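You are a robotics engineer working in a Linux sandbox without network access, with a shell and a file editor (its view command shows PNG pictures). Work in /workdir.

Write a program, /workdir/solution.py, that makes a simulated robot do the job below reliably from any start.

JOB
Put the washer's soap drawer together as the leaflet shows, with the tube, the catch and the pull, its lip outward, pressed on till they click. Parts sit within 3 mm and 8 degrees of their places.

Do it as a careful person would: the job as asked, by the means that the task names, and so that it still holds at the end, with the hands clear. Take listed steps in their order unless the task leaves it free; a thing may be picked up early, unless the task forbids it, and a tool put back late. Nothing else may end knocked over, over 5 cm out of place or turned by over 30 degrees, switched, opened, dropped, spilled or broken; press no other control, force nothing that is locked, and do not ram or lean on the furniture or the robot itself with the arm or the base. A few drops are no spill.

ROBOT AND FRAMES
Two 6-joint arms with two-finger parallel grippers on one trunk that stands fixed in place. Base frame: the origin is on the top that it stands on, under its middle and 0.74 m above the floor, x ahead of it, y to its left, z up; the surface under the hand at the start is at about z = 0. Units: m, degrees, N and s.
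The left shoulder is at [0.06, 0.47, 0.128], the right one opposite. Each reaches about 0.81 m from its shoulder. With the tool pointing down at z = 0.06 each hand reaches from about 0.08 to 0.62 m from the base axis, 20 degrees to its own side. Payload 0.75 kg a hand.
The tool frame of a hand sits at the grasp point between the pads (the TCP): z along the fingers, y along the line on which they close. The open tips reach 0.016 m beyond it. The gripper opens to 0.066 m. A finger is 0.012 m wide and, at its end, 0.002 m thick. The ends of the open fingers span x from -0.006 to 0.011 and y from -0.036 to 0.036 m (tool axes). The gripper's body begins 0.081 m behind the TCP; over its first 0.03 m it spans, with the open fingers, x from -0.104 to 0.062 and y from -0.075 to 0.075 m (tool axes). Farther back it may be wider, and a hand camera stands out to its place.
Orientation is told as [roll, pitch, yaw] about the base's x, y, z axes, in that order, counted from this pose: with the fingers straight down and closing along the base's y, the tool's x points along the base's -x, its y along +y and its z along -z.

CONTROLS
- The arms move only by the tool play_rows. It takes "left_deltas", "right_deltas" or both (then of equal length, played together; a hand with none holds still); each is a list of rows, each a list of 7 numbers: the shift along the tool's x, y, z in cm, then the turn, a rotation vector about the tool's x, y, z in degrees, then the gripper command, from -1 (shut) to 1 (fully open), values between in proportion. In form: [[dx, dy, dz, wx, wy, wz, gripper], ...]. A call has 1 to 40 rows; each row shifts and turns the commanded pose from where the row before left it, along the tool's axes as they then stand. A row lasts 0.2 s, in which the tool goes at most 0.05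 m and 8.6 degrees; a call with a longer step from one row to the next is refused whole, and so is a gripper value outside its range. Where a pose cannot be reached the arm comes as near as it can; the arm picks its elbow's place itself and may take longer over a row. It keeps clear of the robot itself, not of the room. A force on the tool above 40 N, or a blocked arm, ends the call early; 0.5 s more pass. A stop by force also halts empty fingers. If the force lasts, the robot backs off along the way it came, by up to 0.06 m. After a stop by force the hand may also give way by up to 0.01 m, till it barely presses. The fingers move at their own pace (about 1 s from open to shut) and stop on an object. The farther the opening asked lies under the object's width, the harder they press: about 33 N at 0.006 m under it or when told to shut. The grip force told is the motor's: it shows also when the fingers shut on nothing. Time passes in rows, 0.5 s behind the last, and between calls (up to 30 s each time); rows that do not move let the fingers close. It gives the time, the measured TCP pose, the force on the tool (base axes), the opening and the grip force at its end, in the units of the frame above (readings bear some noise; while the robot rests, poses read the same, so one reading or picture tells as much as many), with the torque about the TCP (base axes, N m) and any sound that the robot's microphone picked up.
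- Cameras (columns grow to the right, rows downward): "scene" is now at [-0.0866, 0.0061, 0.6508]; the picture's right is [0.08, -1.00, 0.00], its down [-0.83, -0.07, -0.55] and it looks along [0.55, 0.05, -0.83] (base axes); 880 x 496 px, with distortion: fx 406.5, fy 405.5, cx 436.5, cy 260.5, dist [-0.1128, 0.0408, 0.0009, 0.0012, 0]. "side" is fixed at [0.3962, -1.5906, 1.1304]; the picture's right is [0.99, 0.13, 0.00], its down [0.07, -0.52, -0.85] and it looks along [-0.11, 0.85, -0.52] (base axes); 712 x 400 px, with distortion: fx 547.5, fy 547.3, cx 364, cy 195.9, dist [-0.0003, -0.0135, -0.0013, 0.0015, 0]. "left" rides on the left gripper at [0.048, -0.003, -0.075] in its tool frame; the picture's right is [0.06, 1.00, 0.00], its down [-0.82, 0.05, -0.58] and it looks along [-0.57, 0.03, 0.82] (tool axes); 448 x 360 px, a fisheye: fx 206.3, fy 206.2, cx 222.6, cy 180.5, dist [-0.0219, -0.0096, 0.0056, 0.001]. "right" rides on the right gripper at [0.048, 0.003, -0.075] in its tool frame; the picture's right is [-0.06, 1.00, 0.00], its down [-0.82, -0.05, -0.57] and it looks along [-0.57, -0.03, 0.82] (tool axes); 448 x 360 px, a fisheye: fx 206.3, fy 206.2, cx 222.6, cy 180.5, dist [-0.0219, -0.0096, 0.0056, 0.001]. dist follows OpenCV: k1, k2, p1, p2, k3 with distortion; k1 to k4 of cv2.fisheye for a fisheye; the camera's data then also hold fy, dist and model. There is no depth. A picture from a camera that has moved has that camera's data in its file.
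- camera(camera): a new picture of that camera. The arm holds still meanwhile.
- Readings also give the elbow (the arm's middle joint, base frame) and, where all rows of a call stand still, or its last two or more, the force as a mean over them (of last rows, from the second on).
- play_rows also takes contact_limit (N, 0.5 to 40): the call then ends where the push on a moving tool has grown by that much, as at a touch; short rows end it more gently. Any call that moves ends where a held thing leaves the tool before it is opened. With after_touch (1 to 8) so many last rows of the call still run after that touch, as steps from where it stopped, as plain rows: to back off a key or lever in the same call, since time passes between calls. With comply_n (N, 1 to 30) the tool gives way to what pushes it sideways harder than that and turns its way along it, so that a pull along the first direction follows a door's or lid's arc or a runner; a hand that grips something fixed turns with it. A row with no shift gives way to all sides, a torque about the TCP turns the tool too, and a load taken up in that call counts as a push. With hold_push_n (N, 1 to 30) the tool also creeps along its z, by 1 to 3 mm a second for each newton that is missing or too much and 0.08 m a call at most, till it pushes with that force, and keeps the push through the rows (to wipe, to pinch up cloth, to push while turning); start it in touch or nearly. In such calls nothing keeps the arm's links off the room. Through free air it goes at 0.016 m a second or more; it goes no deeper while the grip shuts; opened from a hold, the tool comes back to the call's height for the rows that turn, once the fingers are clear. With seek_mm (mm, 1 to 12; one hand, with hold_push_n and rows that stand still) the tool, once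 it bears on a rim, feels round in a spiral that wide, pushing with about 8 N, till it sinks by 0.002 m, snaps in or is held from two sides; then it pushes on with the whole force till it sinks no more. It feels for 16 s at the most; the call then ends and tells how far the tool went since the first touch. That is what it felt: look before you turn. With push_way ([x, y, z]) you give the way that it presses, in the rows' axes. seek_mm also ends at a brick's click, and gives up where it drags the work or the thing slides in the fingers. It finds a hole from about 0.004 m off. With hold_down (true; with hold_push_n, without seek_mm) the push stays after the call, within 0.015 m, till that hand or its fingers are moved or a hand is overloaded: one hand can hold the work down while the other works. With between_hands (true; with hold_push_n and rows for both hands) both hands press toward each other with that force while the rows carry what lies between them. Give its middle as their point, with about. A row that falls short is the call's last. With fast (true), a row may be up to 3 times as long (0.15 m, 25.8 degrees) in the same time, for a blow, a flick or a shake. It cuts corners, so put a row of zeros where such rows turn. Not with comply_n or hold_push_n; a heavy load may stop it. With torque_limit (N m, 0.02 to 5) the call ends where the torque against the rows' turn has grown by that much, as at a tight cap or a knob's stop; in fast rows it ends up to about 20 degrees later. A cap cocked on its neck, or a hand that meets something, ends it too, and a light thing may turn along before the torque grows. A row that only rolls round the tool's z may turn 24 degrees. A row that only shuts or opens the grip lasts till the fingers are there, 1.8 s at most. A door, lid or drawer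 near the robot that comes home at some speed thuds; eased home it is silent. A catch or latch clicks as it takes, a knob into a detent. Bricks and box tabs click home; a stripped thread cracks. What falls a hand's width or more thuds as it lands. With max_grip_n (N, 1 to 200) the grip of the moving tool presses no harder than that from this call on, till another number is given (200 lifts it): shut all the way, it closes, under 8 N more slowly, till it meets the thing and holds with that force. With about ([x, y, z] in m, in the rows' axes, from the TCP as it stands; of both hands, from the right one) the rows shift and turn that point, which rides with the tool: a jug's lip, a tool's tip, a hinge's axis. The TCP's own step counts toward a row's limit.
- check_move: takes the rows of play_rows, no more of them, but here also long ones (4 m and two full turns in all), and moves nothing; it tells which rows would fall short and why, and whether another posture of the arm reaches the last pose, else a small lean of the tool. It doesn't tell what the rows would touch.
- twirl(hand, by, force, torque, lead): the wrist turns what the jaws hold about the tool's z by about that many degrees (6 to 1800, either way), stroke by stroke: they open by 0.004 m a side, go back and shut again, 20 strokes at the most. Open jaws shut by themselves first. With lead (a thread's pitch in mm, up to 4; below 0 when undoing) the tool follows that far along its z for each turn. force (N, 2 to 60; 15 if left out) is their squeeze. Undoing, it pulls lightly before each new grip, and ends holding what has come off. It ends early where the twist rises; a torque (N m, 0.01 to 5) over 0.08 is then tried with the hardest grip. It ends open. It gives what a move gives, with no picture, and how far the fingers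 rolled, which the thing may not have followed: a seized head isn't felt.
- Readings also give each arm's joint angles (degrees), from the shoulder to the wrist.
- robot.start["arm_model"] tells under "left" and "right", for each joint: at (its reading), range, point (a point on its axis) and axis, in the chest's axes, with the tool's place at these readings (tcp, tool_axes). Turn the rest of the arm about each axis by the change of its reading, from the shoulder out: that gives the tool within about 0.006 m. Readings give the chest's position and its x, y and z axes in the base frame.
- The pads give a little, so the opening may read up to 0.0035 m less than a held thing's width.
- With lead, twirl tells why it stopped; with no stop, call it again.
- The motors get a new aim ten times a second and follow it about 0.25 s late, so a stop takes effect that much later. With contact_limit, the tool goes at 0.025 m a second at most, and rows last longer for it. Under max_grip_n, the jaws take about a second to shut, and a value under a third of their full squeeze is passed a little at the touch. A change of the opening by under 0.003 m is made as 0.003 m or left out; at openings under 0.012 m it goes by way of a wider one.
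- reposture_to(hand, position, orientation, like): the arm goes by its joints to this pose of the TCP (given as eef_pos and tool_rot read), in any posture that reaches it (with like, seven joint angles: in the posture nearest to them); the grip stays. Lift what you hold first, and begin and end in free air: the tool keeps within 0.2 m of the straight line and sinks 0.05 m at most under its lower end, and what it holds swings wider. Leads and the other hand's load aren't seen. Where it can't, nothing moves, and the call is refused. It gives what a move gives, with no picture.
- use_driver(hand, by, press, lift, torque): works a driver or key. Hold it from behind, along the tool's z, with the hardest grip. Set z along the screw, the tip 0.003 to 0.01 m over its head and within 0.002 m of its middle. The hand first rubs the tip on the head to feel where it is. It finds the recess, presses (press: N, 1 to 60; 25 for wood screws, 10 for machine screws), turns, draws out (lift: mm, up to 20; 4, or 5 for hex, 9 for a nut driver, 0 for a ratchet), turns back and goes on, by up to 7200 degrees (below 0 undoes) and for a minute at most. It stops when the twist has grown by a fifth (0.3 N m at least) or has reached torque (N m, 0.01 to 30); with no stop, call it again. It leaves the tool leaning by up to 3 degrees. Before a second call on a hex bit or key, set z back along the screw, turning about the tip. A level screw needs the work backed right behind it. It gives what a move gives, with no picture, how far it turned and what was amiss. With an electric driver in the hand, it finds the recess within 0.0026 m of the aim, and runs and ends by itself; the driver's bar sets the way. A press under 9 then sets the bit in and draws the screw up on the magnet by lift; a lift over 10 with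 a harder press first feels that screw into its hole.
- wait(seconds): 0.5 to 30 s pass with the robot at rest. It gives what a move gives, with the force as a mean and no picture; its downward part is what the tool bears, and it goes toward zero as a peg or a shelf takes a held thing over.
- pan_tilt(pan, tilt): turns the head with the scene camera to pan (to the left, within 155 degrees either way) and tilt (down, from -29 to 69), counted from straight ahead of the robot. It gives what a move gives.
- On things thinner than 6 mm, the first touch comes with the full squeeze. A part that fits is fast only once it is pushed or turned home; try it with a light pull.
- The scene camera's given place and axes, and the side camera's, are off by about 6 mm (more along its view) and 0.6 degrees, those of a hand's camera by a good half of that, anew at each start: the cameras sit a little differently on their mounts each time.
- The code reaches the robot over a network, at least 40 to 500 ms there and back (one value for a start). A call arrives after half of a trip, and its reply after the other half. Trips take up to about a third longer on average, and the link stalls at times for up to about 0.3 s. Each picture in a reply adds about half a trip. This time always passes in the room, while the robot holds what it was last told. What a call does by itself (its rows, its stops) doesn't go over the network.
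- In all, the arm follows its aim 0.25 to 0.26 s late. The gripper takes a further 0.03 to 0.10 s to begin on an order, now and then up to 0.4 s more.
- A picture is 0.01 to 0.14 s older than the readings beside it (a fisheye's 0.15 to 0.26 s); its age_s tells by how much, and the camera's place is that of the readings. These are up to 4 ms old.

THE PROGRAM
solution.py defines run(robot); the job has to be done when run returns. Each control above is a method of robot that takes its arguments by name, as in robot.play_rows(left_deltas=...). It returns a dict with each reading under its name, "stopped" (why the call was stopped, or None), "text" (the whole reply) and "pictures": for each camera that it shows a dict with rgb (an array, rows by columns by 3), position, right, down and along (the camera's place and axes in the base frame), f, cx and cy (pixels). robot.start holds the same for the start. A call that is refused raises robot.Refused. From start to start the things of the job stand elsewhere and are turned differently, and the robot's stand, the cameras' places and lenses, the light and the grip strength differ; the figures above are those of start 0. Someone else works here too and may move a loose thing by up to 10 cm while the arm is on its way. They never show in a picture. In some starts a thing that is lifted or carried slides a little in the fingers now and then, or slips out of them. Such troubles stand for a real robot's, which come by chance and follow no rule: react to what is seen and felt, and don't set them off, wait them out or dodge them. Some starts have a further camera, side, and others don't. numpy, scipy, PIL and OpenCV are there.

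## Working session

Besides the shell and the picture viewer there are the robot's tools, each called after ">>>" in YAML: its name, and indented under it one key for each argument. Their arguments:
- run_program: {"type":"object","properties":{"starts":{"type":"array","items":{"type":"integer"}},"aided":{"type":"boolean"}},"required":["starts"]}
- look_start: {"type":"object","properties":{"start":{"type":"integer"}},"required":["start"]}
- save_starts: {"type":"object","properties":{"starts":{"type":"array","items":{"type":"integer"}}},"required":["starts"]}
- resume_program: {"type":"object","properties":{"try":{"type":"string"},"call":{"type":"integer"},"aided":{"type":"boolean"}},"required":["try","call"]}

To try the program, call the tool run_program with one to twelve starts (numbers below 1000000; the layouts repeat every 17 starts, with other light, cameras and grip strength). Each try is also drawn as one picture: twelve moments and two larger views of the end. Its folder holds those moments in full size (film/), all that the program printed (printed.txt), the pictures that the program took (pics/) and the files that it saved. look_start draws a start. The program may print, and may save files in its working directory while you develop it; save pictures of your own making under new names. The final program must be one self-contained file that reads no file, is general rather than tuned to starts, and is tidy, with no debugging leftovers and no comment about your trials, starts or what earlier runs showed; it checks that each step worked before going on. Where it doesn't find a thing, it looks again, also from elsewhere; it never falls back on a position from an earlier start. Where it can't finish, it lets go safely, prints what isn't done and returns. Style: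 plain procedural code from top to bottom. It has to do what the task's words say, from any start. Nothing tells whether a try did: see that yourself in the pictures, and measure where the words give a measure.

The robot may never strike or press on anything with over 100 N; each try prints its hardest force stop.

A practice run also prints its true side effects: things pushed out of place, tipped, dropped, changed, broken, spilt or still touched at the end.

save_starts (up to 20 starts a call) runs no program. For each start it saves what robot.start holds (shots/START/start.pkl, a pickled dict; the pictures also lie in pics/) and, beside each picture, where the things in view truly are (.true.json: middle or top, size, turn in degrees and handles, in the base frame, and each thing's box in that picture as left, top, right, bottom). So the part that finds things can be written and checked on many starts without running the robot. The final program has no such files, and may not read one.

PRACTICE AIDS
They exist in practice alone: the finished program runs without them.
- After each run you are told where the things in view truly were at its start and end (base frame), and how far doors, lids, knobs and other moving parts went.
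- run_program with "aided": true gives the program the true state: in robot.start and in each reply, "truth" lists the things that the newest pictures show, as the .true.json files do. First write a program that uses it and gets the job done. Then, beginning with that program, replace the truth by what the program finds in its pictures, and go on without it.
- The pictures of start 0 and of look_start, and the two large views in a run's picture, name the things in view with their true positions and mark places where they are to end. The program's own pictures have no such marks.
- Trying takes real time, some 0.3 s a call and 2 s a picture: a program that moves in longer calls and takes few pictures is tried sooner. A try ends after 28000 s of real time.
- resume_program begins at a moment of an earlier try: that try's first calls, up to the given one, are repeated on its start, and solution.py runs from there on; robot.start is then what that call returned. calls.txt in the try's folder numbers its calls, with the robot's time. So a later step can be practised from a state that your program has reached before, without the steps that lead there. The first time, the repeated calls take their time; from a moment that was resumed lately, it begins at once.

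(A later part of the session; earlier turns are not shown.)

```bash
cd /workdir && cat src/g_planning.py src/h_handling.py
```

```text
# ---------------------------------------------------------------- grips and seats

def part(seat, entry, turns, pinches, free=0, pressing=0):
    """seat: its place on the body; entry: how far above that it meets its guide; turns: those that leave it the same;
    pinches: (place of the finger tips, yaws, width), the best first; free: how far it slides home by itself;
    pressing: the opening at which both finger tips bear on its top."""
    return SimpleNamespace(seat=shift(*np.array(seat) * MM), entry=entry * MM, turns=turns, pinches=pinches,
                           free=free * MM, pressing=pressing * MM)


ACROSS_Y, ACROSS_X = (0, 180), (90, 270)
DIVIDER_PINCHES = [((0, 0, 43.5), ACROSS_Y, 11.4), ((0, 0, 43.5), ACROSS_X, 29.8)]
# In the order of the leaflet.
PARTS = dict(
    tube=part((0, 38, 4), 12, ROUND, [((0, 0, 22), ROUND, 15), ((0, 0, 27), ROUND, 15)], pressing=8),
    cap=part((0, 38, 12), 32, ROUND, [((0, 0, 24), ROUND, 24.8), ((0, 0, 31), ROUND, 24.8)]),
    cover=part((0, -45.3, 35), 9, OBLONG, [((0, 0, 8), ACROSS_X, 11.4), ((0, 0, 8), ACROSS_Y, 33.4)]),
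    gate=part((-50.4, 35, 4), 40, OBLONG, DIVIDER_PINCHES),
    divider=part((50.4, -20, 4), 40, OBLONG, DIVIDER_PINCHES),
    cup=part((50.4, 52.3, 4), 40, SQUARE, [((0, 0, 42.5), SQUARE, 47)], pressing=42),
    catch=part((0, 88.5, 34), 10, OBLONG, [((0, 0, 7), ACROSS_X, 25.8), ((0, 0, 11.7), ACROSS_Y, 14.6)]),
    front=part((0, -87.6, 0), 40, KEYED, [((0, 0, 32), ACROSS_Y, 13.8)], free=15),
    pull=part((0, -87.6, 56), 7, KEYED, [((0, -2.95, 4.5), ACROSS_Y, 19.3)]),
)
CLICKING = ('tube', 'catch', 'pull')
PINCH = np.array([FINGER_X, 0, 12]) * MM
TIPS = np.array([FINGER_X, 0, 16]) * MM
PLAY = 14 * MM
EASY_REACH = 0.53


def pinch_pose(tips, yaw, tilt):
    """The tool pose whose finger ends close just above this point, along the y axis turned by yaw."""
    return shift(*tips + 4 * MM * UP) @ turn('z', yaw) @ turn('y', -tilt) @ DOWN @ shift(*-PINCH)


def grips(pinches, tilts=(0, 12, -12, 24, -24, 36)):
    """Ways to hold an upright thing, each with its width and a cost."""
    return [SimpleNamespace(pose=pinch_pose(np.array(tips) * MM, yaw, tilt), width=width * MM, cost=rank + (tilt / 14) ** 2)
            for rank, (tips, yaws, width) in enumerate(pinches) for yaw in yaws for tilt in tilts]


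def strain(arm, pose):
    """A cost for working at this pose, which grows near the arm's limits and at full stretch."""
    margin = min(joint_margin(arm, shift(z=height) @ pose) for height in (0, 0.075))
    stretch = max(0.0, 48 - joints_for(arm, shift(z=0.04) @ pose)[2] / DEG)
    return np.inf if margin < 4 else (stretch / 11) ** 2 + (max(0.0, 20 - margin) / 10) ** 2


def by_cost(options):
    return sorted((option for option in options if option.cost < np.inf), key=lambda option: option.cost)


def ways_to_take(pose, ways):
    """The arms and grips that reach a thing at this pose, the easiest first."""
    return by_cost(SimpleNamespace(arm=arm, grip=grip, cost=grip.cost + strain(arm, pose @ grip.pose))
                   for arm in job.arms.values() if not arm.load for grip in ways)


def has_room(name, pose, opening, margin):
    hand = hand_at(pose, opening)
    return lowest(hand) > 1.5 * MM and clearance(hand, obstacles(name)) > margin


def seat_of(name):
    if name == 'pull' and 'front' in job.done:
        return job.places['front'] @ shift(z=56 * MM)
    return job.places['body'] @ PARTS[name].seat


def plan_fitting(name, pose):
    """The cheapest arm, grip and turn that take the part from this pose to its seat."""
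    options, spec = [], PARTS[name]
    for way in ways_to_take(pose, grips(spec.pinches)):
        first_roll = joints_for(way.arm, pose @ way.grip.pose)[5]
        for angle in spec.turns:
            end = seat_of(name) @ shift(z=spec.free) @ turn('z', angle) @ way.grip.pose
            roll = joints_for(way.arm, end)[5]
            cost = way.cost + strain(way.arm, end) + abs(roll) / 4 + abs(roll - first_roll) / 8
            options.append(SimpleNamespace(arm=way.arm, grip=way.grip, angle=angle, end=end, cost=cost))
    for plan in by_cost(options):
        if (has_room(name, pose @ plan.grip.pose, plan.grip.width + PLAY, 2 * MM)
                and has_room(name, plan.end, plan.grip.width + 6 * MM, 0.5 * MM)):
            return plan
    return None


def slanted_grips(name, now, then, slants=(45, 40, 50, 35, 55)):
    """Grips that lean from the part's axis that points up now toward the one that will."""
    shape, across = SHAPES[name], np.cross(now, then)
    point = shape.middle + 2 * MM * now + np.ptp(shape.corners @ then) * slants[0] / 300 * then
    for slant in slants:
        ahead = -np.cos(slant * DEG) * now - np.sin(slant * DEG) * then
        for side in (1, -1):
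            pose = shift(*point)
            pose[:3, :3] = np.c_[np.cross(side * across, ahead), side * across, ahead]
            yield SimpleNamespace(pose=pose @ shift(*-PINCH), width=np.ptp(shape.corners @ across),
                                  cost=abs(slant - slants[0]) / 10)


def free_spots(name, rest, arms):
    """Clear places on the table for a part, those near it and well within the arms' reach first."""
    spots = grid(0.4, 0.02) + [0.25, 0, 0]
    reach = np.array([np.linalg.norm(spots[:, :2] - arm.shoulder[:2], axis=1) for arm in arms])
    cost = (np.linalg.norm(spots - middle_of(name), axis=1) / 0.1
            + ((np.abs(reach - 0.35) - 0.05).clip(0) ** 2).sum(0) / 0.06 ** 2)
    room = np.min([distance_to(shape, apply(inv(pose), spots + 4 * MM * UP)) for shape, pose in obstacles(name)], 0)
    radius = np.linalg.norm(apply(resting(name, rest), SHAPES[name].corners)[:, :2], axis=1).max()
    good = (room > min(radius, 0.04) + 0.045) & (spots[:, 0] > 0.06) & (spots[:, 0] < 0.45) & (reach.max(0) < 0.56)
    return spots[good][np.argsort(cost[good])]


def plan_moving(name, ways, rest, then_fine, hand_over=False):
    """An arm, a grip and a place on the table where the part, resting that way, is fine for the next step."""
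    pose = job.places[name]
    starts = [way for way in ways_to_take(pose, ways) if has_room(name, pose @ way.grip.pose, way.grip.width + PLAY, 3 * MM)]
    for way in starts[:6]:
        arm, grip = way.arm, way.grip
        first_roll = joints_for(arm, pose @ grip.pose)[5]
        for spot in free_spots(name, rest, job.arms.values() if hand_over else [arm])[:8]:
            options = []
            for angle in range(0, 360, 20):
                end = shift(*spot) @ turn('z', angle) @ resting(name, rest)
                joints = joints_for(arm, end @ grip.pose)
                cost = strain(arm, end @ grip.pose) + abs(joints[3]) + abs(joints[5] - first_roll) / 4
                options.append(SimpleNamespace(arm=arm, grip=grip, end=end, cost=way.cost + cost))
            for plan in by_cost(options)[:6]:
                if (has_room(name, plan.end @ grip.pose, grip.width + PLAY, 10 * MM)
                        and clearance([(SHAPES[name], plan.end)], obstacles(name)) > 25 * MM and then_fine(plan.end)):
                    return plan
    return None


FOOTPRINT = make_shape([slab(78.1, 80, -5, 90), box(-85, 85, -100, -80, -5, 90), box(-13, 13, 80, 96.3, -5, 90)], 20)
WALL_PINCHES = [((x, 5, 30), ACROSS_X, 3) for x in (24.2, -24.2, 76.6, -76.6)] + [((-50, 78.5, 30), ACROSS_Y, 3)]


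def overreach(name, bodies):
    """For each pose of the body, how far the part's seat is beyond easy reach of the arms that get at the part."""
    shoulders = np.array([arm.shoulder[:2] for arm in job.arms.values()])
    spans = np.linalg.norm(shoulders - middle_of(name)[:2], axis=1)
    seats = (np.array(bodies) @ PARTS[name].seat)[:, None, :2, 3]
    reach = np.linalg.norm(seats - shoulders[spans <= max(EASY_REACH, spans.min())], axis=2)
    return (reach.min(1) - EASY_REACH).clip(0)


def plan_sliding(name):
    """An arm, a grip on a wall and a clear way that bring the body nearer for this part and the ones after it."""
    body = job.places['body']
    moves = [(move, angle) for move in grid(0.15, 0.015) for angle in range(-45, 46, 15)]
    ends = np.array([shift(*move) @ spun(body, angle) for move, angle in moves])
    costs = np.array([np.linalg.norm(move) / 0.04 + abs(angle) / 20 for move, angle in moves])
    costs += overreach(name, ends) / 0.002 + (0.21 - np.linalg.norm(ends[:, :2, 3], axis=1)).clip(0) / 0.01
    costs += sum((overreach(other, ends) / 0.012).clip(0, 2) for other in PARTS if other in job.places and other not in job.fitted)
    costs[overreach(name, ends) > max(0.0, overreach(name, [body])[0] - 0.02)] = np.inf
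    others = np.vstack([apply(pose, shape.point[::2]) for shape, pose in obstacles('body', *job.fitted)])
    others = others[(others[:, 2] < 0.07) & (np.linalg.norm(others - body[:3, 3], axis=1) < 0.38)]

    def room(pose):
        return distance_to(FOOTPRINT, apply(inv(pose), others)).min(initial=1.0)

    least = min(20 * MM, room(body) - 2 * MM)
    options = by_cost(SimpleNamespace(end=end, cost=cost + max(0.0, 0.045 - room(end)) / 0.008)
                      for end, cost in zip(ends, costs) if cost < np.inf and room(end) > least)
    ways = ways_to_take(body, grips(WALL_PINCHES, (0, 12, -12, 24)))
    ways = [way for way in ways if way.cost < 7 and has_room('body', body @ way.grip.pose, 3 * MM + PLAY, 2 * MM)]
    for option in options:
        path = [between(body, option.end, share) for share in np.linspace(0.1, 1, 10)]
        if min(map(room, path)) < min(least, 12 * MM):
            continue
        for way in ways:
            hands = [pose @ way.grip.pose for pose in path]
            if (max(strain(way.arm, hand) for hand in hands) < 4
                    and clearance([(PALM, hand) for hand in hands], obstacles('body', *job.fitted)) > 10 * MM):
                return SimpleNamespace(arm=way.arm, grip=way.grip, end=option.end)
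    return None


# ---------------------------------------------------------------- looking at things from near by

def screens_for(name):
    return [(SHAPES[other], pose) for other, pose in job.places.items()
            if other != name and np.linalg.norm(middle_of(other) - middle_of(name)) < 0.15]


def nearest_arm(point):
    return min((arm for arm in job.arms.values() if not arm.load), key=lambda arm: np.linalg.norm(point - arm.shoulder))


def locate(views, name, poses, span):
    """Fits a part to the views, starting from the pose that matches the last one best; gives (score, pose)."""
    view, screens = views[-1], screens_for(name)
    pose = search(view, name, poses, grid(span, 2 * MM), screens)[1]
    pose = fit_shape([view], name, pose, ON_TABLE, (6, 4), screens=screens, coarse=2)[0]
    lean = 3 if name in DIVIDERS else 0.4
    doubt = (5, 5, 3 if len(views) > 1 else 0.3, lean, lean, 8)
    pose = fit_shape(views, name, pose, doubt, (4, 3, 2, 2), screens=screens)[0]
    still = np.zeros((1, 3))
    scores = [match(seen, name, pose, still, screens)[0] for seen in views for match in (outline_match, edge_match)]
    show(view, [(name, pose)], f'sight {name} {np.mean(scores):.2f}')  #DBG
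    note('locate', name, (pose - job.places[name])[:3, 3] / MM, pose[:3, 3] / MM, heading(pose), np.array(scores))  #DBG
    return np.mean(scores), pose


def adopt(name, sighting):
    score, pose = sighting
    if score < 0.4:
        raise Setback(f'the {name} is not where it was')
    job.places[name] = pose


def sight(views, name, span):
    """Looks for a part near where it should be, and corrects its place."""
    angles = (0, -6, 6, -12, 12) if span > 0.01 else (0,)
    adopt(name, locate(views, name, [about_middle(name, job.places[name], turn('z', angle)) for angle in angles], span))


def disc(inner, outer):
    points = grid(outer, outer / 14)
    return points[np.abs(np.linalg.norm(points, axis=1) - (inner + outer) / 2) <= (outer - inner) / 2] * MM


def strips(middle, half):
    return np.array([[side * middle + x, 0, z] for side in (-1, 1) for x in (-half, 0, half) for z in range(-12, 8)]) * MM


# One of two opposite faces has a dark opening: the axis that it faces, how far it is from the origin and the other
# face is, points on the opening and beside it, and the ratio of their brightness that parts the two faces.
OPENINGS = dict(tube=((0, 0, -1), (0, 39.7), disc(0, 5.6), disc(5.6, 6.3), 0.365),
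                catch=((0, 0, -1), (0, 19.7), disc(0, 3), disc(5, 6.3), 0.6),
                front=((0, 1, 0), (6.9, -6.9), strips(50.2, 1.5) + 28 * MM * UP, strips(62, 3) + 28 * MM * UP, 0.65))


def other_way_round(name, pose):
    """The pose with the part's two like ends or sides swapped."""
    half_turn = shift(*SHAPES[name].middle) @ turn('y' if name in ('tube', 'catch') else 'z', 180)
    return pose @ half_turn @ shift(*-SHAPES[name].middle)


def looks_reversed(view, name, pose):
    """Whether the face that shows is the wrong one, for a part at this pose."""
    axis, depths, opening, beside, parting = OPENINGS[name]
    facing = (apply(inv(pose), view.pose[:3, 3]) - SHAPES[name].middle) @ axis > 0
    face = pose @ shift(*np.abs(axis) * depths[not facing] * MM)
    inside, around = (sample(view.rgb.max(2), project(view, apply(face, points))) for points in (opening, beside))
    ratio = inside.mean() / max(np.median(around), 1)
    note('opening', name, facing, ratio, np.median(around), 'TRUE reversed', truly_reversed(name, pose))  #DBG
    return (ratio < parting) != facing


def best_face_look(name):
    """The arm and pose that best show one of the two faces by which the part's way round is told."""
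    axis = np.array(OPENINGS[name][0] if name in OPENINGS else (0, 1, 0))
    options = []
    for arm in job.arms.values():
        for side in (1, -1):
            normal = job.places[name][:3, :3] @ axis * side
            target = middle_of(name) + normal * np.ptp(SHAPES[name].corners @ axis) / 2
            yaw, tilt = (bearing(-normal), 35) if normal[2] < 0.5 else (bearing(target - arm.shoulder), 0)
            pose = best_look(arm, target, 0.14 if name == 'front' else 0.09, yaw, tilt, 30) if normal[2] > -0.5 else None
            if pose is not None:
                line = apply(pose, arm.mount[:3, 3]) - target
                options.append(SimpleNamespace(arm=arm, pose=pose, cost=-line @ normal / (line @ line)))
    if not options:
        raise Setback(f'there is no room to look at the {name}')
    return by_cost(options)[0]


def identify(name):
    """Looks at a part from two sides to learn how it rests and which way round it is."""
    arm, spot = nearest_arm(middle_of(name)), middle_of(name) * [1, 1, 0]
    arm.grip = 1.0
    first = go_and_look(arm, best_look(arm, middle_of(name), 0.16, bearing(spot - arm.shoulder), 15))
    sightings = [locate([first], name, [shift(*spot) @ turn('z', angle) @ resting(name, rest) for angle in headings(name, rest)], 0.024)
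                 for rest in RESTS[name]]
    adopt(name, max(sightings, key=lambda sighting: sighting[0]))
    if name in ('tube', 'catch', 'front', 'pull'):
        look = best_face_look(name)
        look.arm.grip = 1.0
        views = [first] * (look.arm is arm) + [go_and_look(look.arm, look.pose)]
        poses = [job.places[name]] + [other_way_round(name, job.places[name])] * (name == 'pull')
        adopt(name, max((locate(views, name, [pose], 0.008) for pose in poses), key=lambda sighting: sighting[0]))
        if name in OPENINGS and looks_reversed(views[-1], name, job.places[name]):
            job.places[name] = other_way_round(name, job.places[name])
        verdict(name)  #DBG
    job.known.add(name)


def sight_body(arm, view, near=False):
    """Corrects the body's place from a view of its rim; from near by only a part of it shows."""
    pose, screens = job.places['body'], with_body(job.places['body'], job.fitted)
    view = without(view, load_of(arm, true_tool(arm)), 4)
    if not near:
        pose = search(view, 'body', [spun(pose, angle) for angle in np.arange(-9, 10, 1.5)], grid(0.016, MM), screens, edge_match)[1]
    doubt = (0.7, 0.7, 0.3, 0.1, 0.1, 0.5) if near else (3, 3, 1.5, 0.2, 0.2, 2)
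    pose, found = fit_shape([view], 'body', pose, doubt, (4, 3, 2, 2), anchor=place_of(pose) @ shift(z=0.044), screens=screens)
    show(view, [('body', pose)], f'body {found:.2f}')  #DBG
    note('body', 'near' if near else 'far', untwist(inv(job.places['body']) @ pose) / np.repeat([MM, DEG], 3), found)  #DBG
    if found < 0.55 and not near:
        raise Setback('the body is not where it was')
    if found > 0.7 or not near:
        move_body(place_of(pose) @ turn('z', heading(pose)))


def check_hold(arm, view):
    """Measures how the load sits in the fingers; takes that over where it has slid or swung."""
    tool = true_tool(arm)
    held = tool @ arm.hold
    anchor = shift(*apply(tool, PINCH)) @ turn('z', bearing(tool[:, 1]) - 90)
    slid = search(view, arm.load, [held], np.outer(np.arange(3, 15) * MM, -UP), match=edge_match)[1]
    fits = [fit_shape([view], arm.load, pose, (0.7, 0.4, 2.5, 1, 3, 1.5), (4, 3, 2, 2), anchor=anchor) for pose in (held, slid)]
    pose, found = fits[int(fits[1][1] > fits[0][1] + 0.1)]
    change = untwist(inv(anchor) @ pose @ inv(held) @ anchor) / np.repeat([MM, DEG], 3)
    show(view, [(arm.load, pose)], f'hold {arm.load} {found:.2f}')  #DBG
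    note('hold', arm.load, change, arm.width / MM, fits[0][1], fits[1][1])  #DBG
    if found > 0.6 and (np.abs(change) > (1.5, 1.5, 2, 4, 3, 3)).any():
        note('HOLD CHANGED')  #DBG
        arm.hold = inv(tool) @ pose


# ---------------------------------------------------------------- moving things

def close_on(arm, name, grip):
    """Brings the fingers down around a thing and shuts them."""
    set_opening(arm, grip.width + PLAY)
    pose = job.places[name] @ grip.pose
    run_up(arm, pose, 0.02)
    settle(arm, pose, 1.2 * MM, 3)
    set_opening(arm, 0)
    miss = untwist(shift(*-PINCH) @ inv(true_tool(arm)) @ pose @ shift(*PINCH))
    note('gripped', name, arm.width / MM, grip.width / MM, miss / np.repeat([MM, DEG], 3))  #DBG
    if not max(grip.width - 4 * MM, 0.6 * MM) < arm.width < grip.width + 3 * MM:
        raise Setback(f'the fingers missed the {name}')
    return shift(*PINCH) @ twist(miss * [1, 0, 1, 0, 1, 0]) @ shift(*-PINCH) @ inv(grip.pose)


def lift_clear(arm):
    poses = [shift(z=height) @ true_tool(arm) for height in np.arange(0.035, 0.08, 0.01)]
    straight(arm, next((pose for pose in poses if room_for(arm, pose) > 14 * MM), poses[-1]), rest=1)


def pick(arm, name, grip):
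    """Measures the part from two sides, grips it and lifts it."""
    arm.grip = 1.0
    yaw = heading(job.places[name] @ grip.pose @ DOWN)
    aside = min((yaw + 90, yaw - 90), key=lambda angle: abs(joints_for(arm, look_pose(arm, middle_of(name), 0.16, angle, 10))[5]))
    views = [go_and_look(arm, best_look(arm, middle_of(name), 0.16, aside, 10))]
    sight(views, name, 0.03)
    top = apply(job.places[name], SHAPES[name].corners)[:, 2].max()
    pose = job.places[name] @ grip.pose
    views.append(go_and_look(arm, shift(z=max(0.032, top + 0.016 - apply(pose, TIPS)[2])) @ pose))
    sight(views, name, 0.006)
    arm.hold = close_on(arm, name, grip)
    arm.load, arm.gripped = name, arm.width
    lift_clear(arm)
    view, tool = hand_view(arm), true_tool(arm)
    check_hold(arm, view)
    pose = fit_shape([view], name, tool @ arm.hold, (0.8, 0.5, 0.4, 1, 1, 1.5), (3, 2, 2), anchor=tool @ shift(*PINCH))[0]
    arm.hold = inv(tool) @ pose
    if name in ('tube', 'catch'): looks_reversed(view, name, pose)  #DBG


def let_go(arm, extra):
    arm.load = None
    set_opening(arm, arm.width + extra)
    straight(arm, shift(z=0.045) @ true_tool(arm))


def put_down(arm, end):
    name = arm.load
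    check_hold(arm, go_and_look(arm, shift(z=0.04) @ end @ inv(arm.hold)))
    pose = end @ inv(arm.hold)
    run_up(arm, pose, 0.024)
    run_up(arm, pose, 0.012)
    lower(arm, shift(z=-2 * MM) @ pose, PINCH, 3 * MM)
    note('put down', untwist(inv(end) @ true_tool(arm) @ arm.hold) / np.repeat([MM, DEG], 3))  #DBG
    job.places[name] = shift(*(true_tool(arm) @ arm.hold - end)[:2, 3]) @ end
    let_go(arm, PLAY)


def move_part(name, plan):
    if plan is None:
        raise Setback(f'there is no way to get at the {name}')
    note('MOVE', name, plan.arm.name, plan.cost, plan.end[:3, 3], joints_for(plan.arm, job.places[name] @ plan.grip.pose) / DEG, joints_for(plan.arm, plan.end @ plan.grip.pose) / DEG)  #DBG
    pick(plan.arm, name, plan.grip)
    put_down(plan.arm, plan.end)


def stand_up(name):
    """Turns a part a quarter toward upright, or else lays it where that can be done."""
    pose = job.places[name]
    now = pose[2, :3].round()
    then, rest = (UP, UPRIGHT) if now[2] == 0 else (np.array([0, 1.0, 0]), ON_SIDE)
    ways = list(slanted_grips(name, now, then))

    def can_turn(start):
        return any(way.cost < 1.5 and has_room(name, start @ way.grip.pose, way.grip.width + PLAY, 8 * MM)
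                   for way in ways_to_take(start, ways))

    plan = plan_moving(name, ways, rest, lambda end: rest is ON_SIDE or plan_fitting(name, end))
    if plan is None or plan.cost > 6:
        plan = plan_moving(name, list(slanted_grips(name, now, then, (0, 12, -12))), rotation_of(pose), can_turn) or plan
    move_part(name, plan)


def pass_over(name):
    """Stands a part where it can be taken to its seat from."""
    def is_easy(end):
        plan = plan_fitting(name, end)
        return plan is not None and plan.cost < 6

    ways = grips(PARTS[name].pinches) if name not in DIVIDERS else []
    move_part(name, plan_moving(name, ways, UPRIGHT, is_easy) or plan_moving(name, ways, UPRIGHT, is_easy, True))


def slide_body(plan):
    """Takes the body by a wall and slides it over the table."""
    arm, grip = plan.arm, plan.grip
    note('SLIDE', arm.name, job.places['body'][:3, 3], heading(job.places['body']), plan.end[:3, 3], heading(plan.end), grip.cost)  #DBG
    arm.grip = 1.0
    sight_body(arm, go_and_look(arm, shift(z=0.06) @ job.places['body'] @ grip.pose))
    travel(arm, shift(z=0.035) @ job.places['body'] @ grip.pose)
    hold = close_on(arm, 'body', grip)
    start = job.places['body']
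    count = int(max(gap(start, plan.end)[0] / (5 * MM), gap(start, plan.end)[1] / 2)) + 2
    follow(arm, [joints_for(arm, shift(z=3 * MM) @ between(start, plan.end, share) @ inv(hold)) for share in eased(count)], 1)
    note('slid', miss_of(arm, plan.end @ inv(hold), PINCH) / MM, arm.force)  #DBG
    lower(arm, plan.end @ inv(hold), PINCH, 3 * MM)
    pose = true_tool(arm) @ hold
    move_body(shift(*pose[:2, 3], start[2, 3]) @ turn('z', heading(pose)))
    let_go(arm, PLAY)
    arm.grip = 1.0
    sight_body(arm, go_and_look(arm, shift(z=0.06) @ job.places['body'] @ grip.pose))
```

```bash
cd /workdir && cat src/i_fitting.py src/y_task.py src/z_debug.py; cat dev/lib.py dev/s.sh dev/n.sh; ls dev runs; nproc; free -g
```

```text
# ---------------------------------------------------------------- putting parts in

RETRY_SHIFTS = np.array([(0, 0), (0, 0), (1, 0), (-1, 0), (0, 1), (0, -1)]) * MM


def sight_seat(arm, near):
    """Measures the load and its seat in one picture."""
    view = hand_view(arm)
    check_hold(arm, view)
    sight_body(arm, view, near)
    if arm.load == 'pull':
        view, front = without(view, load_of(arm, true_tool(arm)), 4), job.places['front']
        pose, found = fit_shape([view], 'front', front, (0.6, 0.6, 0.1, 0.05, 0.05, 0.3), (3, 2, 2), anchor=front @ shift(z=0.056))
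        note('front', untwist(inv(seat_of('front')) @ pose) / np.repeat([MM, DEG], 3), found)  #DBG
        if found > 0.6:
            job.places['front'] = pose


def put_in(arm, angle):
    """Lowers the load into its guide, trying again where it catches, and presses it home if it has to click."""
    name, spec = arm.load, PARTS[arm.load]

    def tool_at(height, aside=(0, 0)):
        return seat_of(name) @ shift(*aside, height) @ turn('z', angle) @ inv(arm.hold)

    def offset(): return untwist(inv(seat_of(name)) @ true_tool(arm) @ arm.hold @ turn('z', -angle)) / np.repeat([MM, DEG], 3)  #DBG
    high = min(spec.entry + 0.055, 0.08)
    if strain(arm, tool_at(spec.free)) == np.inf and joint_margin(arm, tool_at(high)) < 1:
        raise Setback(f'the seat of the {name} is out of reach')
    travel(arm, tool_at(high), 2)
    for aside in RETRY_SHIFTS:
        sight_seat(arm, False)
        straight(arm, tool_at(spec.entry + 0.034))
        run_up(arm, tool_at(spec.entry), 0.021)
        run_up(arm, tool_at(spec.entry), 0.012)
        sight_seat(arm, True)
        tip = arm.hold[:3, 3]
        settle(arm, tool_at(spec.entry + 2 * MM, aside), 0.6 * MM, 4, tip)
        note('hover', offset())  #DBG
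        left = lower(arm, tool_at(max(spec.entry - 9 * MM, -MM), aside), tip, 2.5 * MM)
        note('peck', left / MM, offset(), arm.force, truth(name))  #DBG
        if left < 4.5 * MM or name in job.clicked:
            break
        straight(arm, tool_at(high), 5 * MM, 2)
    else:
        raise Setback(f'the {name} catches on its guide')
    if name not in job.clicked:
        left = lower(arm, tool_at(spec.free - MM), tip, 4 * MM)
        note('down', left / MM, offset(), arm.force, truth(name))  #DBG
    press(arm, tip, 27.5 if name in CLICKING else 0, lambda: name in job.clicked)
    job.places[name] = seat_of(name) @ turn('z', angle)
    job.fitted.append(name)
    let_go(arm, 6 * MM)


def press_on_top(name, most):
    """Presses a part home with the finger tips; the tube is pressed through its cap, if that is on."""
    outer = 'cap' if name == 'tube' and 'cap' in job.fitted else name
    top = SHAPES[outer].solids[0 if outer == 'front' else -1][:, 2].max() if outer != 'cup' else SHAPES[outer].corners[:, 2].max()
    opening, yaws = PARTS[outer].pressing, [yaw for pinch in PARTS[outer].pinches for yaw in pinch[1]]
    ways = [way for way in ways_to_take(job.places[outer], grips([((0, 0, top / MM), yaws, 0)]))
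            if has_room(outer, job.places[outer] @ way.grip.pose, opening, MM)]
    if not ways:
        raise Setback(f'there is no way to press on the {name}')
    arm, grip = ways[0].arm, ways[0].grip
    note('PRESS ON TOP', name, arm.name, grip.cost)  #DBG
    arm.grip = 1.0
    sight_body(arm, go_and_look(arm, shift(z=0.05) @ job.places[outer] @ grip.pose))
    set_opening(arm, opening)
    pose = job.places[outer] @ grip.pose
    run_up(arm, pose, 0.024)
    settle(arm, shift(z=4 * MM) @ pose, 0.8 * MM, 3)
    lower(arm, shift(z=min(0.0, seat_of(outer)[2, 3] - job.places[outer][2, 3]) - 4 * MM) @ pose, TIPS, 3 * MM)
    press(arm, TIPS, most, lambda: name in job.clicked)
    straight(arm, shift(z=0.04) @ true_tool(arm))


def is_seated(name):
    """Measures a part against the body's rim, from a second side if in doubt, and notes its place."""
    arm, spec = nearest_arm(middle_of(name)), PARTS[name]
    arm.grip = 1.0
    angle = min(spec.turns, key=lambda angle: gap(seat_of(name) @ turn('z', angle), job.places[name])[1])
    target = (middle_of(name) + middle_of('body')) / 2 + 0.015 * UP
    seen = []
    for swing in (-30, 45):
        view = go_and_look(arm, best_look(arm, target, 0.16, bearing(target - arm.shoulder) + swing * arm.side, 25, 45))
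        sight_body(arm, view)
        seen.append((view, inv(job.places['body']) @ view.pose))
        for view, from_body in seen:
            view.pose = job.places['body'] @ from_body
        views, seat, screens = [view for view, _ in seen], seat_of(name) @ turn('z', angle), screens_for(name)
        lifts = np.outer(np.arange(3 * MM, spec.entry + 6 * MM, MM), UP)
        high = shift(*lifts[sum(edge_match(view, name, seat, lifts, screens) for view in views).argmax()]) @ seat
        fits = [fit_shape(views, name, pose, (0.8, 0.8, 2.5, 1.5, 1.5, 1.5), (4, 3, 2, 2), screens=screens) for pose in (seat, high)]
        pose, found = fits[int(fits[1][1] > fits[0][1] + 0.08)]
        off, tilt = np.linalg.norm(middle_of(name, pose) - middle_of(name, seat)), gap(seat, pose)[1]
        show(view, [(name, pose)], f'seated {name} {found:.2f}')  #DBG
        note('seated', name, apply(inv(seat_of(name)), middle_of(name, pose)) / MM - SHAPES[name].middle / MM, tilt, fits[0][1], fits[1][1], truth(name))  #DBG
        if found > 0.55 and off < (1.6 + len(seen) * 0.5) * MM and tilt < 6:
            job.places[name] = shift(*(middle_of(name, pose) - middle_of(name, seat))[:2]) @ seat
            return True
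    if found < 0.4:
        job.fitted.remove(name)
        raise Setback(f'the {name} is not in its seat')
    job.places[name] = pose
    return False


def finish(name):
    """Checks a part that has been put in, presses it home if need be, and else gives it up for a new try."""
    for attempt in range(3):
        if name in job.clicked:
            job.done.add(name)
            return
        if is_seated(name) and name not in CLICKING:
            job.done.add(name)
            return
        if attempt < 2:
            press_on_top(name, 30 if name in CLICKING else 7.5)
    job.fitted.remove(name)
    if name == 'tube':
        job.places[name] = other_way_round(name, job.places[name])


# ---------------------------------------------------------------- the job

def prepare():
    look_round()
    if 'body' not in job.places:
        raise Setback('the body is not to be seen')
    for arm in job.arms.values():
        if not arm.calibrated:
            calibrate_mount(arm)
            calibrate_arm(arm)
            arm.calibrated = True


def next_step(name):
    """Does the next thing that it takes to get this part into its seat."""
    if name in job.fitted:
        finish(name)
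        return
    if name not in job.places:
        raise Setback(f'the {name} is not to be seen')
    if name not in job.known and name in ('tube', 'catch', 'front', 'pull'):
        identify(name)
        return
    upright = job.places[name][2, 2] > 0.7
    plan = plan_fitting(name, job.places[name]) if upright else None
    awkward = upright and (plan is None or plan.cost > 2.5)
    sliding = plan_sliding(name) if overreach(name, [job.places['body']])[0] > (0.005 if awkward else 0.035) else None
    if sliding:
        slide_body(sliding)
    elif not upright:
        stand_up(name)
    elif plan is None:
        pass_over(name)
    else:
        note('PLAN', name, plan.arm.name, plan.cost, plan.grip.cost, plan.angle, joints_for(plan.arm, plan.end) / DEG)  #DBG
        pick(plan.arm, name, plan.grip)
        put_in(plan.arm, plan.angle)


def free_hands():
    """Sets down what a hand still holds where it was taken from, and lifts the hands clear."""
    for arm in job.arms.values():
        if arm.load and abs(arm.width - arm.gripped) < 4 * MM:
            lift_clear(arm)
            put_down(arm, job.places[arm.load])
        elif room_for(arm, true_tool(arm)) < 10 * MM or arm.load:
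            let_go(arm, 8 * MM)


def run(robot):
    if not resumed(robot): wake_up(robot)  #DBG
    #FINAL wake_up(robot)
    setbacks = 0
    for _ in range(90):
        todo = [name for name in PARTS if name not in job.done]
        if not todo or setbacks > 3:
            break
        checkpoint(todo[0])  #DBG
        try:
            if not all(arm.calibrated for arm in job.arms.values()):
                prepare()
            else:
                next_step(todo[0])
        except Setback as setback:
            note('SETBACK', setback)  #DBG
            print('Setback:', todo[0], setback)
            setbacks += 1
            job.known.discard(todo[0])
            free_hands()
            look_round()
    for arm in job.arms.values():
        park(arm)
    print('Not done:' if todo else 'The drawer is together.', *todo)
    final_report()  #DBG




# ================= debugging wrapper
import pickle, time, traceback, os
np.set_printoptions(precision=2, suppress=True, linewidth=250)
_D = SimpleNamespace(n=0, pic=0, log=None, t0=time.time(), truth={}, clock=0)
def note(*a):
    if _D.log is None: _D.log = open('notes.txt', 'a')
    _D.log.write(f'[{_D.n} {_D.clock:.0f}s] ' + ' '.join(f'{v:.2f}' if isinstance(v, (float, np.floating)) else str(v) for v in a) + '\n'); _D.log.flush()
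def show(view, items, text=''):
    sc = 2
    im = cv2.resize((255*(view.lens['rgb'][:, :, ::-1]/255.)**0.7).astype(np.uint8), None, fx=sc, fy=sc, interpolation=cv2.INTER_CUBIC)
    for n, T in items:
        e = seen_edges(view, SHAPES[n], T, 'rim' if n == 'body' else 'all')
        for u, s_ in zip(e.pixel[e.free], e.contour[e.free]): cv2.circle(im, tuple(((u+.5)*sc*16-8).astype(int)), 11, (0, 0, 255) if s_ else (255, 0, 255), -1, cv2.LINE_AA, 4)
    if view.lens['model'] == 'fisheye': im = im[::-1, ::-1][220:].copy()
    _D.pic += 1; cv2.putText(im, f'{_D.pic} c{_D.n} {text}', (3, 18), 0, 0.7, (0, 255, 255), 2)
    os.makedirs('shown', exist_ok=True); cv2.imwrite(f'shown/{_D.pic:03d}.jpg', im, [1, 90]); note('shown', _D.pic, text)
class _Proxy:
    def __init__(s, r): s.r = r; s.start = r.start
    def __getattr__(s, name):
        f = getattr(s.r, name)
        if not callable(f): return f
        def g(**k):
            _D.n += 1; r = f(**k); _D.clock = r.get('clock', _D.clock)
            for t in r.get('truth') or []: _D.truth[t['name']] = t
            if name == 'camera':
                os.makedirs('raw', exist_ok=True)
                pickle.dump(dict(pic=r['pictures'][k['camera']], cam=k['camera'], arms=job.arms, places=job.places, fitted=job.fitted, job={k: getattr(job, k) for k in ('known', 'strayed', 'clicked', 'done')}, truth=_D.truth), open(f'raw/{_D.n:04d}.pkl', 'wb'))
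            else:
                extra = [l for l in r['text'].split('\n') if l.strip() and not l.startswith(('left_', 'right_', 'chest', 'head pan', 'clock')) and 'joints allow' not in l]
                if extra: note('REPLY', name, extra)
            return r
        return g
TN=dict(body='soap drawer body',tube='siphon tube',cap='siphon cap',cover='softener cover',gate='liquid gate',divider='soak divider',cup='bleach cup',catch='release catch',front='drawer front',pull='drawer pull',holder='divider holder')
def truth(name):
    t, b = _D.truth.get(TN[name]), _D.truth.get(TN['body'])
    if not t or not b: return ''
    B = shift(*b['centre']) @ turn('z', b['yaw']) @ shift(*-SHAPES['body'].middle)
    return f"TRUE {apply(inv(B), t['centre'])[:2] / MM} z{t['foot_top_z']} tilt {t['tilt']} yaw {t['yaw'] - b['yaw']} body {b['centre'][:2]} {b['yaw']}"
def true_rot(name):
    t = _D.truth.get(TN[name])
    if not t: return None
    return turn('z', t['yaw'] + 90 * (name == 'tube')) @ (INVERTED if t['tilt'] > 135 else ON_SIDE if t['tilt'] > 45 else UPRIGHT)
INVERTED = turn('x', 180)
def truly_reversed(name, pose):
    want = true_rot(name)
    if want is None: return None
    k = 2 if name in ('tube', 'catch') else 1
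    return round(float(want[:3, k] @ pose[:3, k]), 1)
def verdict(name):
    v = truly_reversed(name, job.places[name]); note('VERDICT', name, v)
    if v is not None and v < -0.5:
        print('WRONG WAY', name); job.places[name] = other_way_round(name, job.places[name])
def final_report():
    job.robot.pan_tilt(pan=0, tilt=60); job.robot.camera(camera='scene')
    for n in PARTS: note('FINAL', n, truth(n))
def checkpoint(tag):
    os.makedirs('ck', exist_ok=True); note('CHECKPOINT', _D.n, tag)
    pickle.dump({k: v for k, v in vars(job).items() if k != 'robot'}, open(f'ck/{_D.n:04d}.pkl', 'wb'))
def resumed(robot):
    if robot.start['clock'] == 0: return False
    name, n = open('/workdir/dev/resume.txt').read().split()[:2]
    vars(job).update(pickle.load(open(f'/workdir/runs/{name}/ck/{int(n):04d}.pkl', 'rb'))); job.robot = robot; _D.n = int(n)
    return True
_run = run
def run(robot):
    try: _run(_Proxy(robot))
    except Exception: note(traceback.format_exc()); print(traceback.format_exc()[-600:])
    print('real', round(time.time()-_D.t0), 'cpu', round(time.process_time()), 'calls', _D.n)
import glob,pickle,json,sys,time
for _f in sorted(glob.glob('/workdir/src/[a-y]_*.py')): exec(compile(open(_f).read(),_f,'exec'))
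sys.path.insert(0,'/workdir/dev'); from mont import mont
np.set_printoptions(precision=2,suppress=True,linewidth=200)
TN=dict(body='soap drawer body',tube='siphon tube',cap='siphon cap',cover='softener cover',gate='liquid gate',divider='soak divider',cup='bleach cup',catch='release catch',front='drawer front',pull='drawer pull',holder='divider holder',leaflet='soap drawer leaflet')
def true_pose(n,t):
    T=shift(*t['centre'])@turn('z',t['yaw']+90*(n=='tube'))@(turn('x',90) if t['tilt']>45 else np.eye(4))@shift(*-SHAPES[n].middle)
    return T
def overlay(view,items,sc=2,crop=None,gam=0.7,text='',kind='all'):
    im=cv2.resize((255*(view.lens['rgb'][:,:,::-1]/255.)**gam).astype(np.uint8),None,fx=sc,fy=sc,interpolation=cv2.INTER_CUBIC)
    cs,_=cv2.findContours(cv2.resize(view.free,None,fx=sc,fy=sc,interpolation=cv2.INTER_NEAREST),cv2.RETR_LIST,cv2.CHAIN_APPROX_NONE); cv2.drawContours(im,cs,-1,(0,200,200),1)
    for sh,T in items:
        sh=SHAPES[sh] if isinstance(sh,str) else sh
        e=seen_edges(view,sh,T,'rim' if sh is SHAPES['body'] and kind=='all' else kind)
        for u,s_ in zip(e.pixel[e.free],e.contour[e.free]): cv2.circle(im,tuple(((u+.5)*sc*16-8).astype(int)),12,(0,0,255) if s_ else (255,0,255),-1,cv2.LINE_AA,4)
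    if crop: im=im[int(crop[1]*sc):int(crop[3]*sc),int(crop[0]*sc):int(crop[2]*sc)]
    if view.lens['model']=='fisheye': im=im[::-1,::-1].copy()
    cv2.putText(im,text,(3,14),0,0.5,(0,255,255),1); return im
def note(*a): print(*[round(float(v),2) if isinstance(v,(float,np.floating)) else v for v in a])
def show(*a): pass
import re
def load(run,n):
    d=pickle.load(open(f'/workdir/runs/{run}/raw/{n:04d}.pkl','rb')); job.arms,job.places,job.fitted=d['arms'],d['places'],d['fitted']
    for k,v in d.get('job',{}).items(): setattr(job,k,v)
    if d['cam']=='scene': return d,None,make_view(d['pic'],picture_pose(d['pic']))
    arm=job.arms[d['cam']]; t=true_tool(arm); return d,arm,without(make_view(d['pic'],t@arm.mount),fingers_at(t,arm.width),2)
def calls(run,pat): return [(int(m[1]),m[2]) for m in re.finditer(r'\[(\d+) \d+s\] shown \d+ ('+pat+'.*)',open(f'/workdir/runs/{run}/notes.txt').read())]
def rect(view,T,hx,hy,s=10):
    x,y=np.meshgrid(np.arange(-hx,hx,1/s),np.arange(hy,-hy,-1/s))
    return sample(view.lens['rgb'].astype(np.float32),project(view,apply(T,np.dstack([x,y,0*x])*MM)),cv2.INTER_CUBIC)
def bgr(im,g=0.6): return (255*(im[:,:,::-1].clip(0,255)/255.)**g).astype(np.uint8).copy()
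def truly_reversed(*a): return None
def verdict(*a): pass
def truth(*a): return ''
def checkpoint(*a): pass
def final_report(): pass
def resumed(r): return False
#!/bin/bash
# s.sh pattern runs... : grep notes
p=$1; shift
for r in "$@"; do echo "== $r"; grep -hE "$p" $r/notes.txt | sed 's/  */ /g; s/\[ /[/g; s/ body \[.*//' | cut -c1-${W:-170}; done
#!/bin/bash
# n.sh run [from-pattern] : condensed notes
sed -n "/${2:-CHECKPOINT}/,\$p" /workdir/runs/$1/notes.txt | grep -vE "^(left|right|chest|head|clock)|shown|${3:-settle|travel}" | sed 's/  */ /g; s/\[ /[/g' | cut -c1-260
dev:
ba.py
base0.py
body0.py
cal.py
col.py
e1.py
e2.py
e3.py
e4.py
e5.py
e6.py
fing.pkl
fing.py
fing2.py
kin0.py
lay.py
lib.py
mont.py
n.sh
obs.pkl
obs2.pkl
obs3.pkl
parts.py
plan.py
resume.txt
s.sh
src_020
survey.pkl
t.py
view.py
vis0.py
y_task_keep.py

runs:
002_start1
003_start0
004_start10
004_start8
005_start6
005_start8
006_start8
007_start1
007_start10
007_start12
007_start3
008_start3
008_start8
009_start0
009_start2
009_start4
009_start5
010_start5
011_start5
012_start5
013_start5
014_start5
015_start5
016_start4
016_start5
017_start4
017_start5
018_start4
018_start5
019_start13
019_start4
019_start5
020_start1
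020_start13
020_start5
021_start0
021_start12
021_start3
021_start8
2
               total        used        free      shared  buff/cache   available
Mem:               3           0           3           0           0           3
Swap:              0           0           0
```

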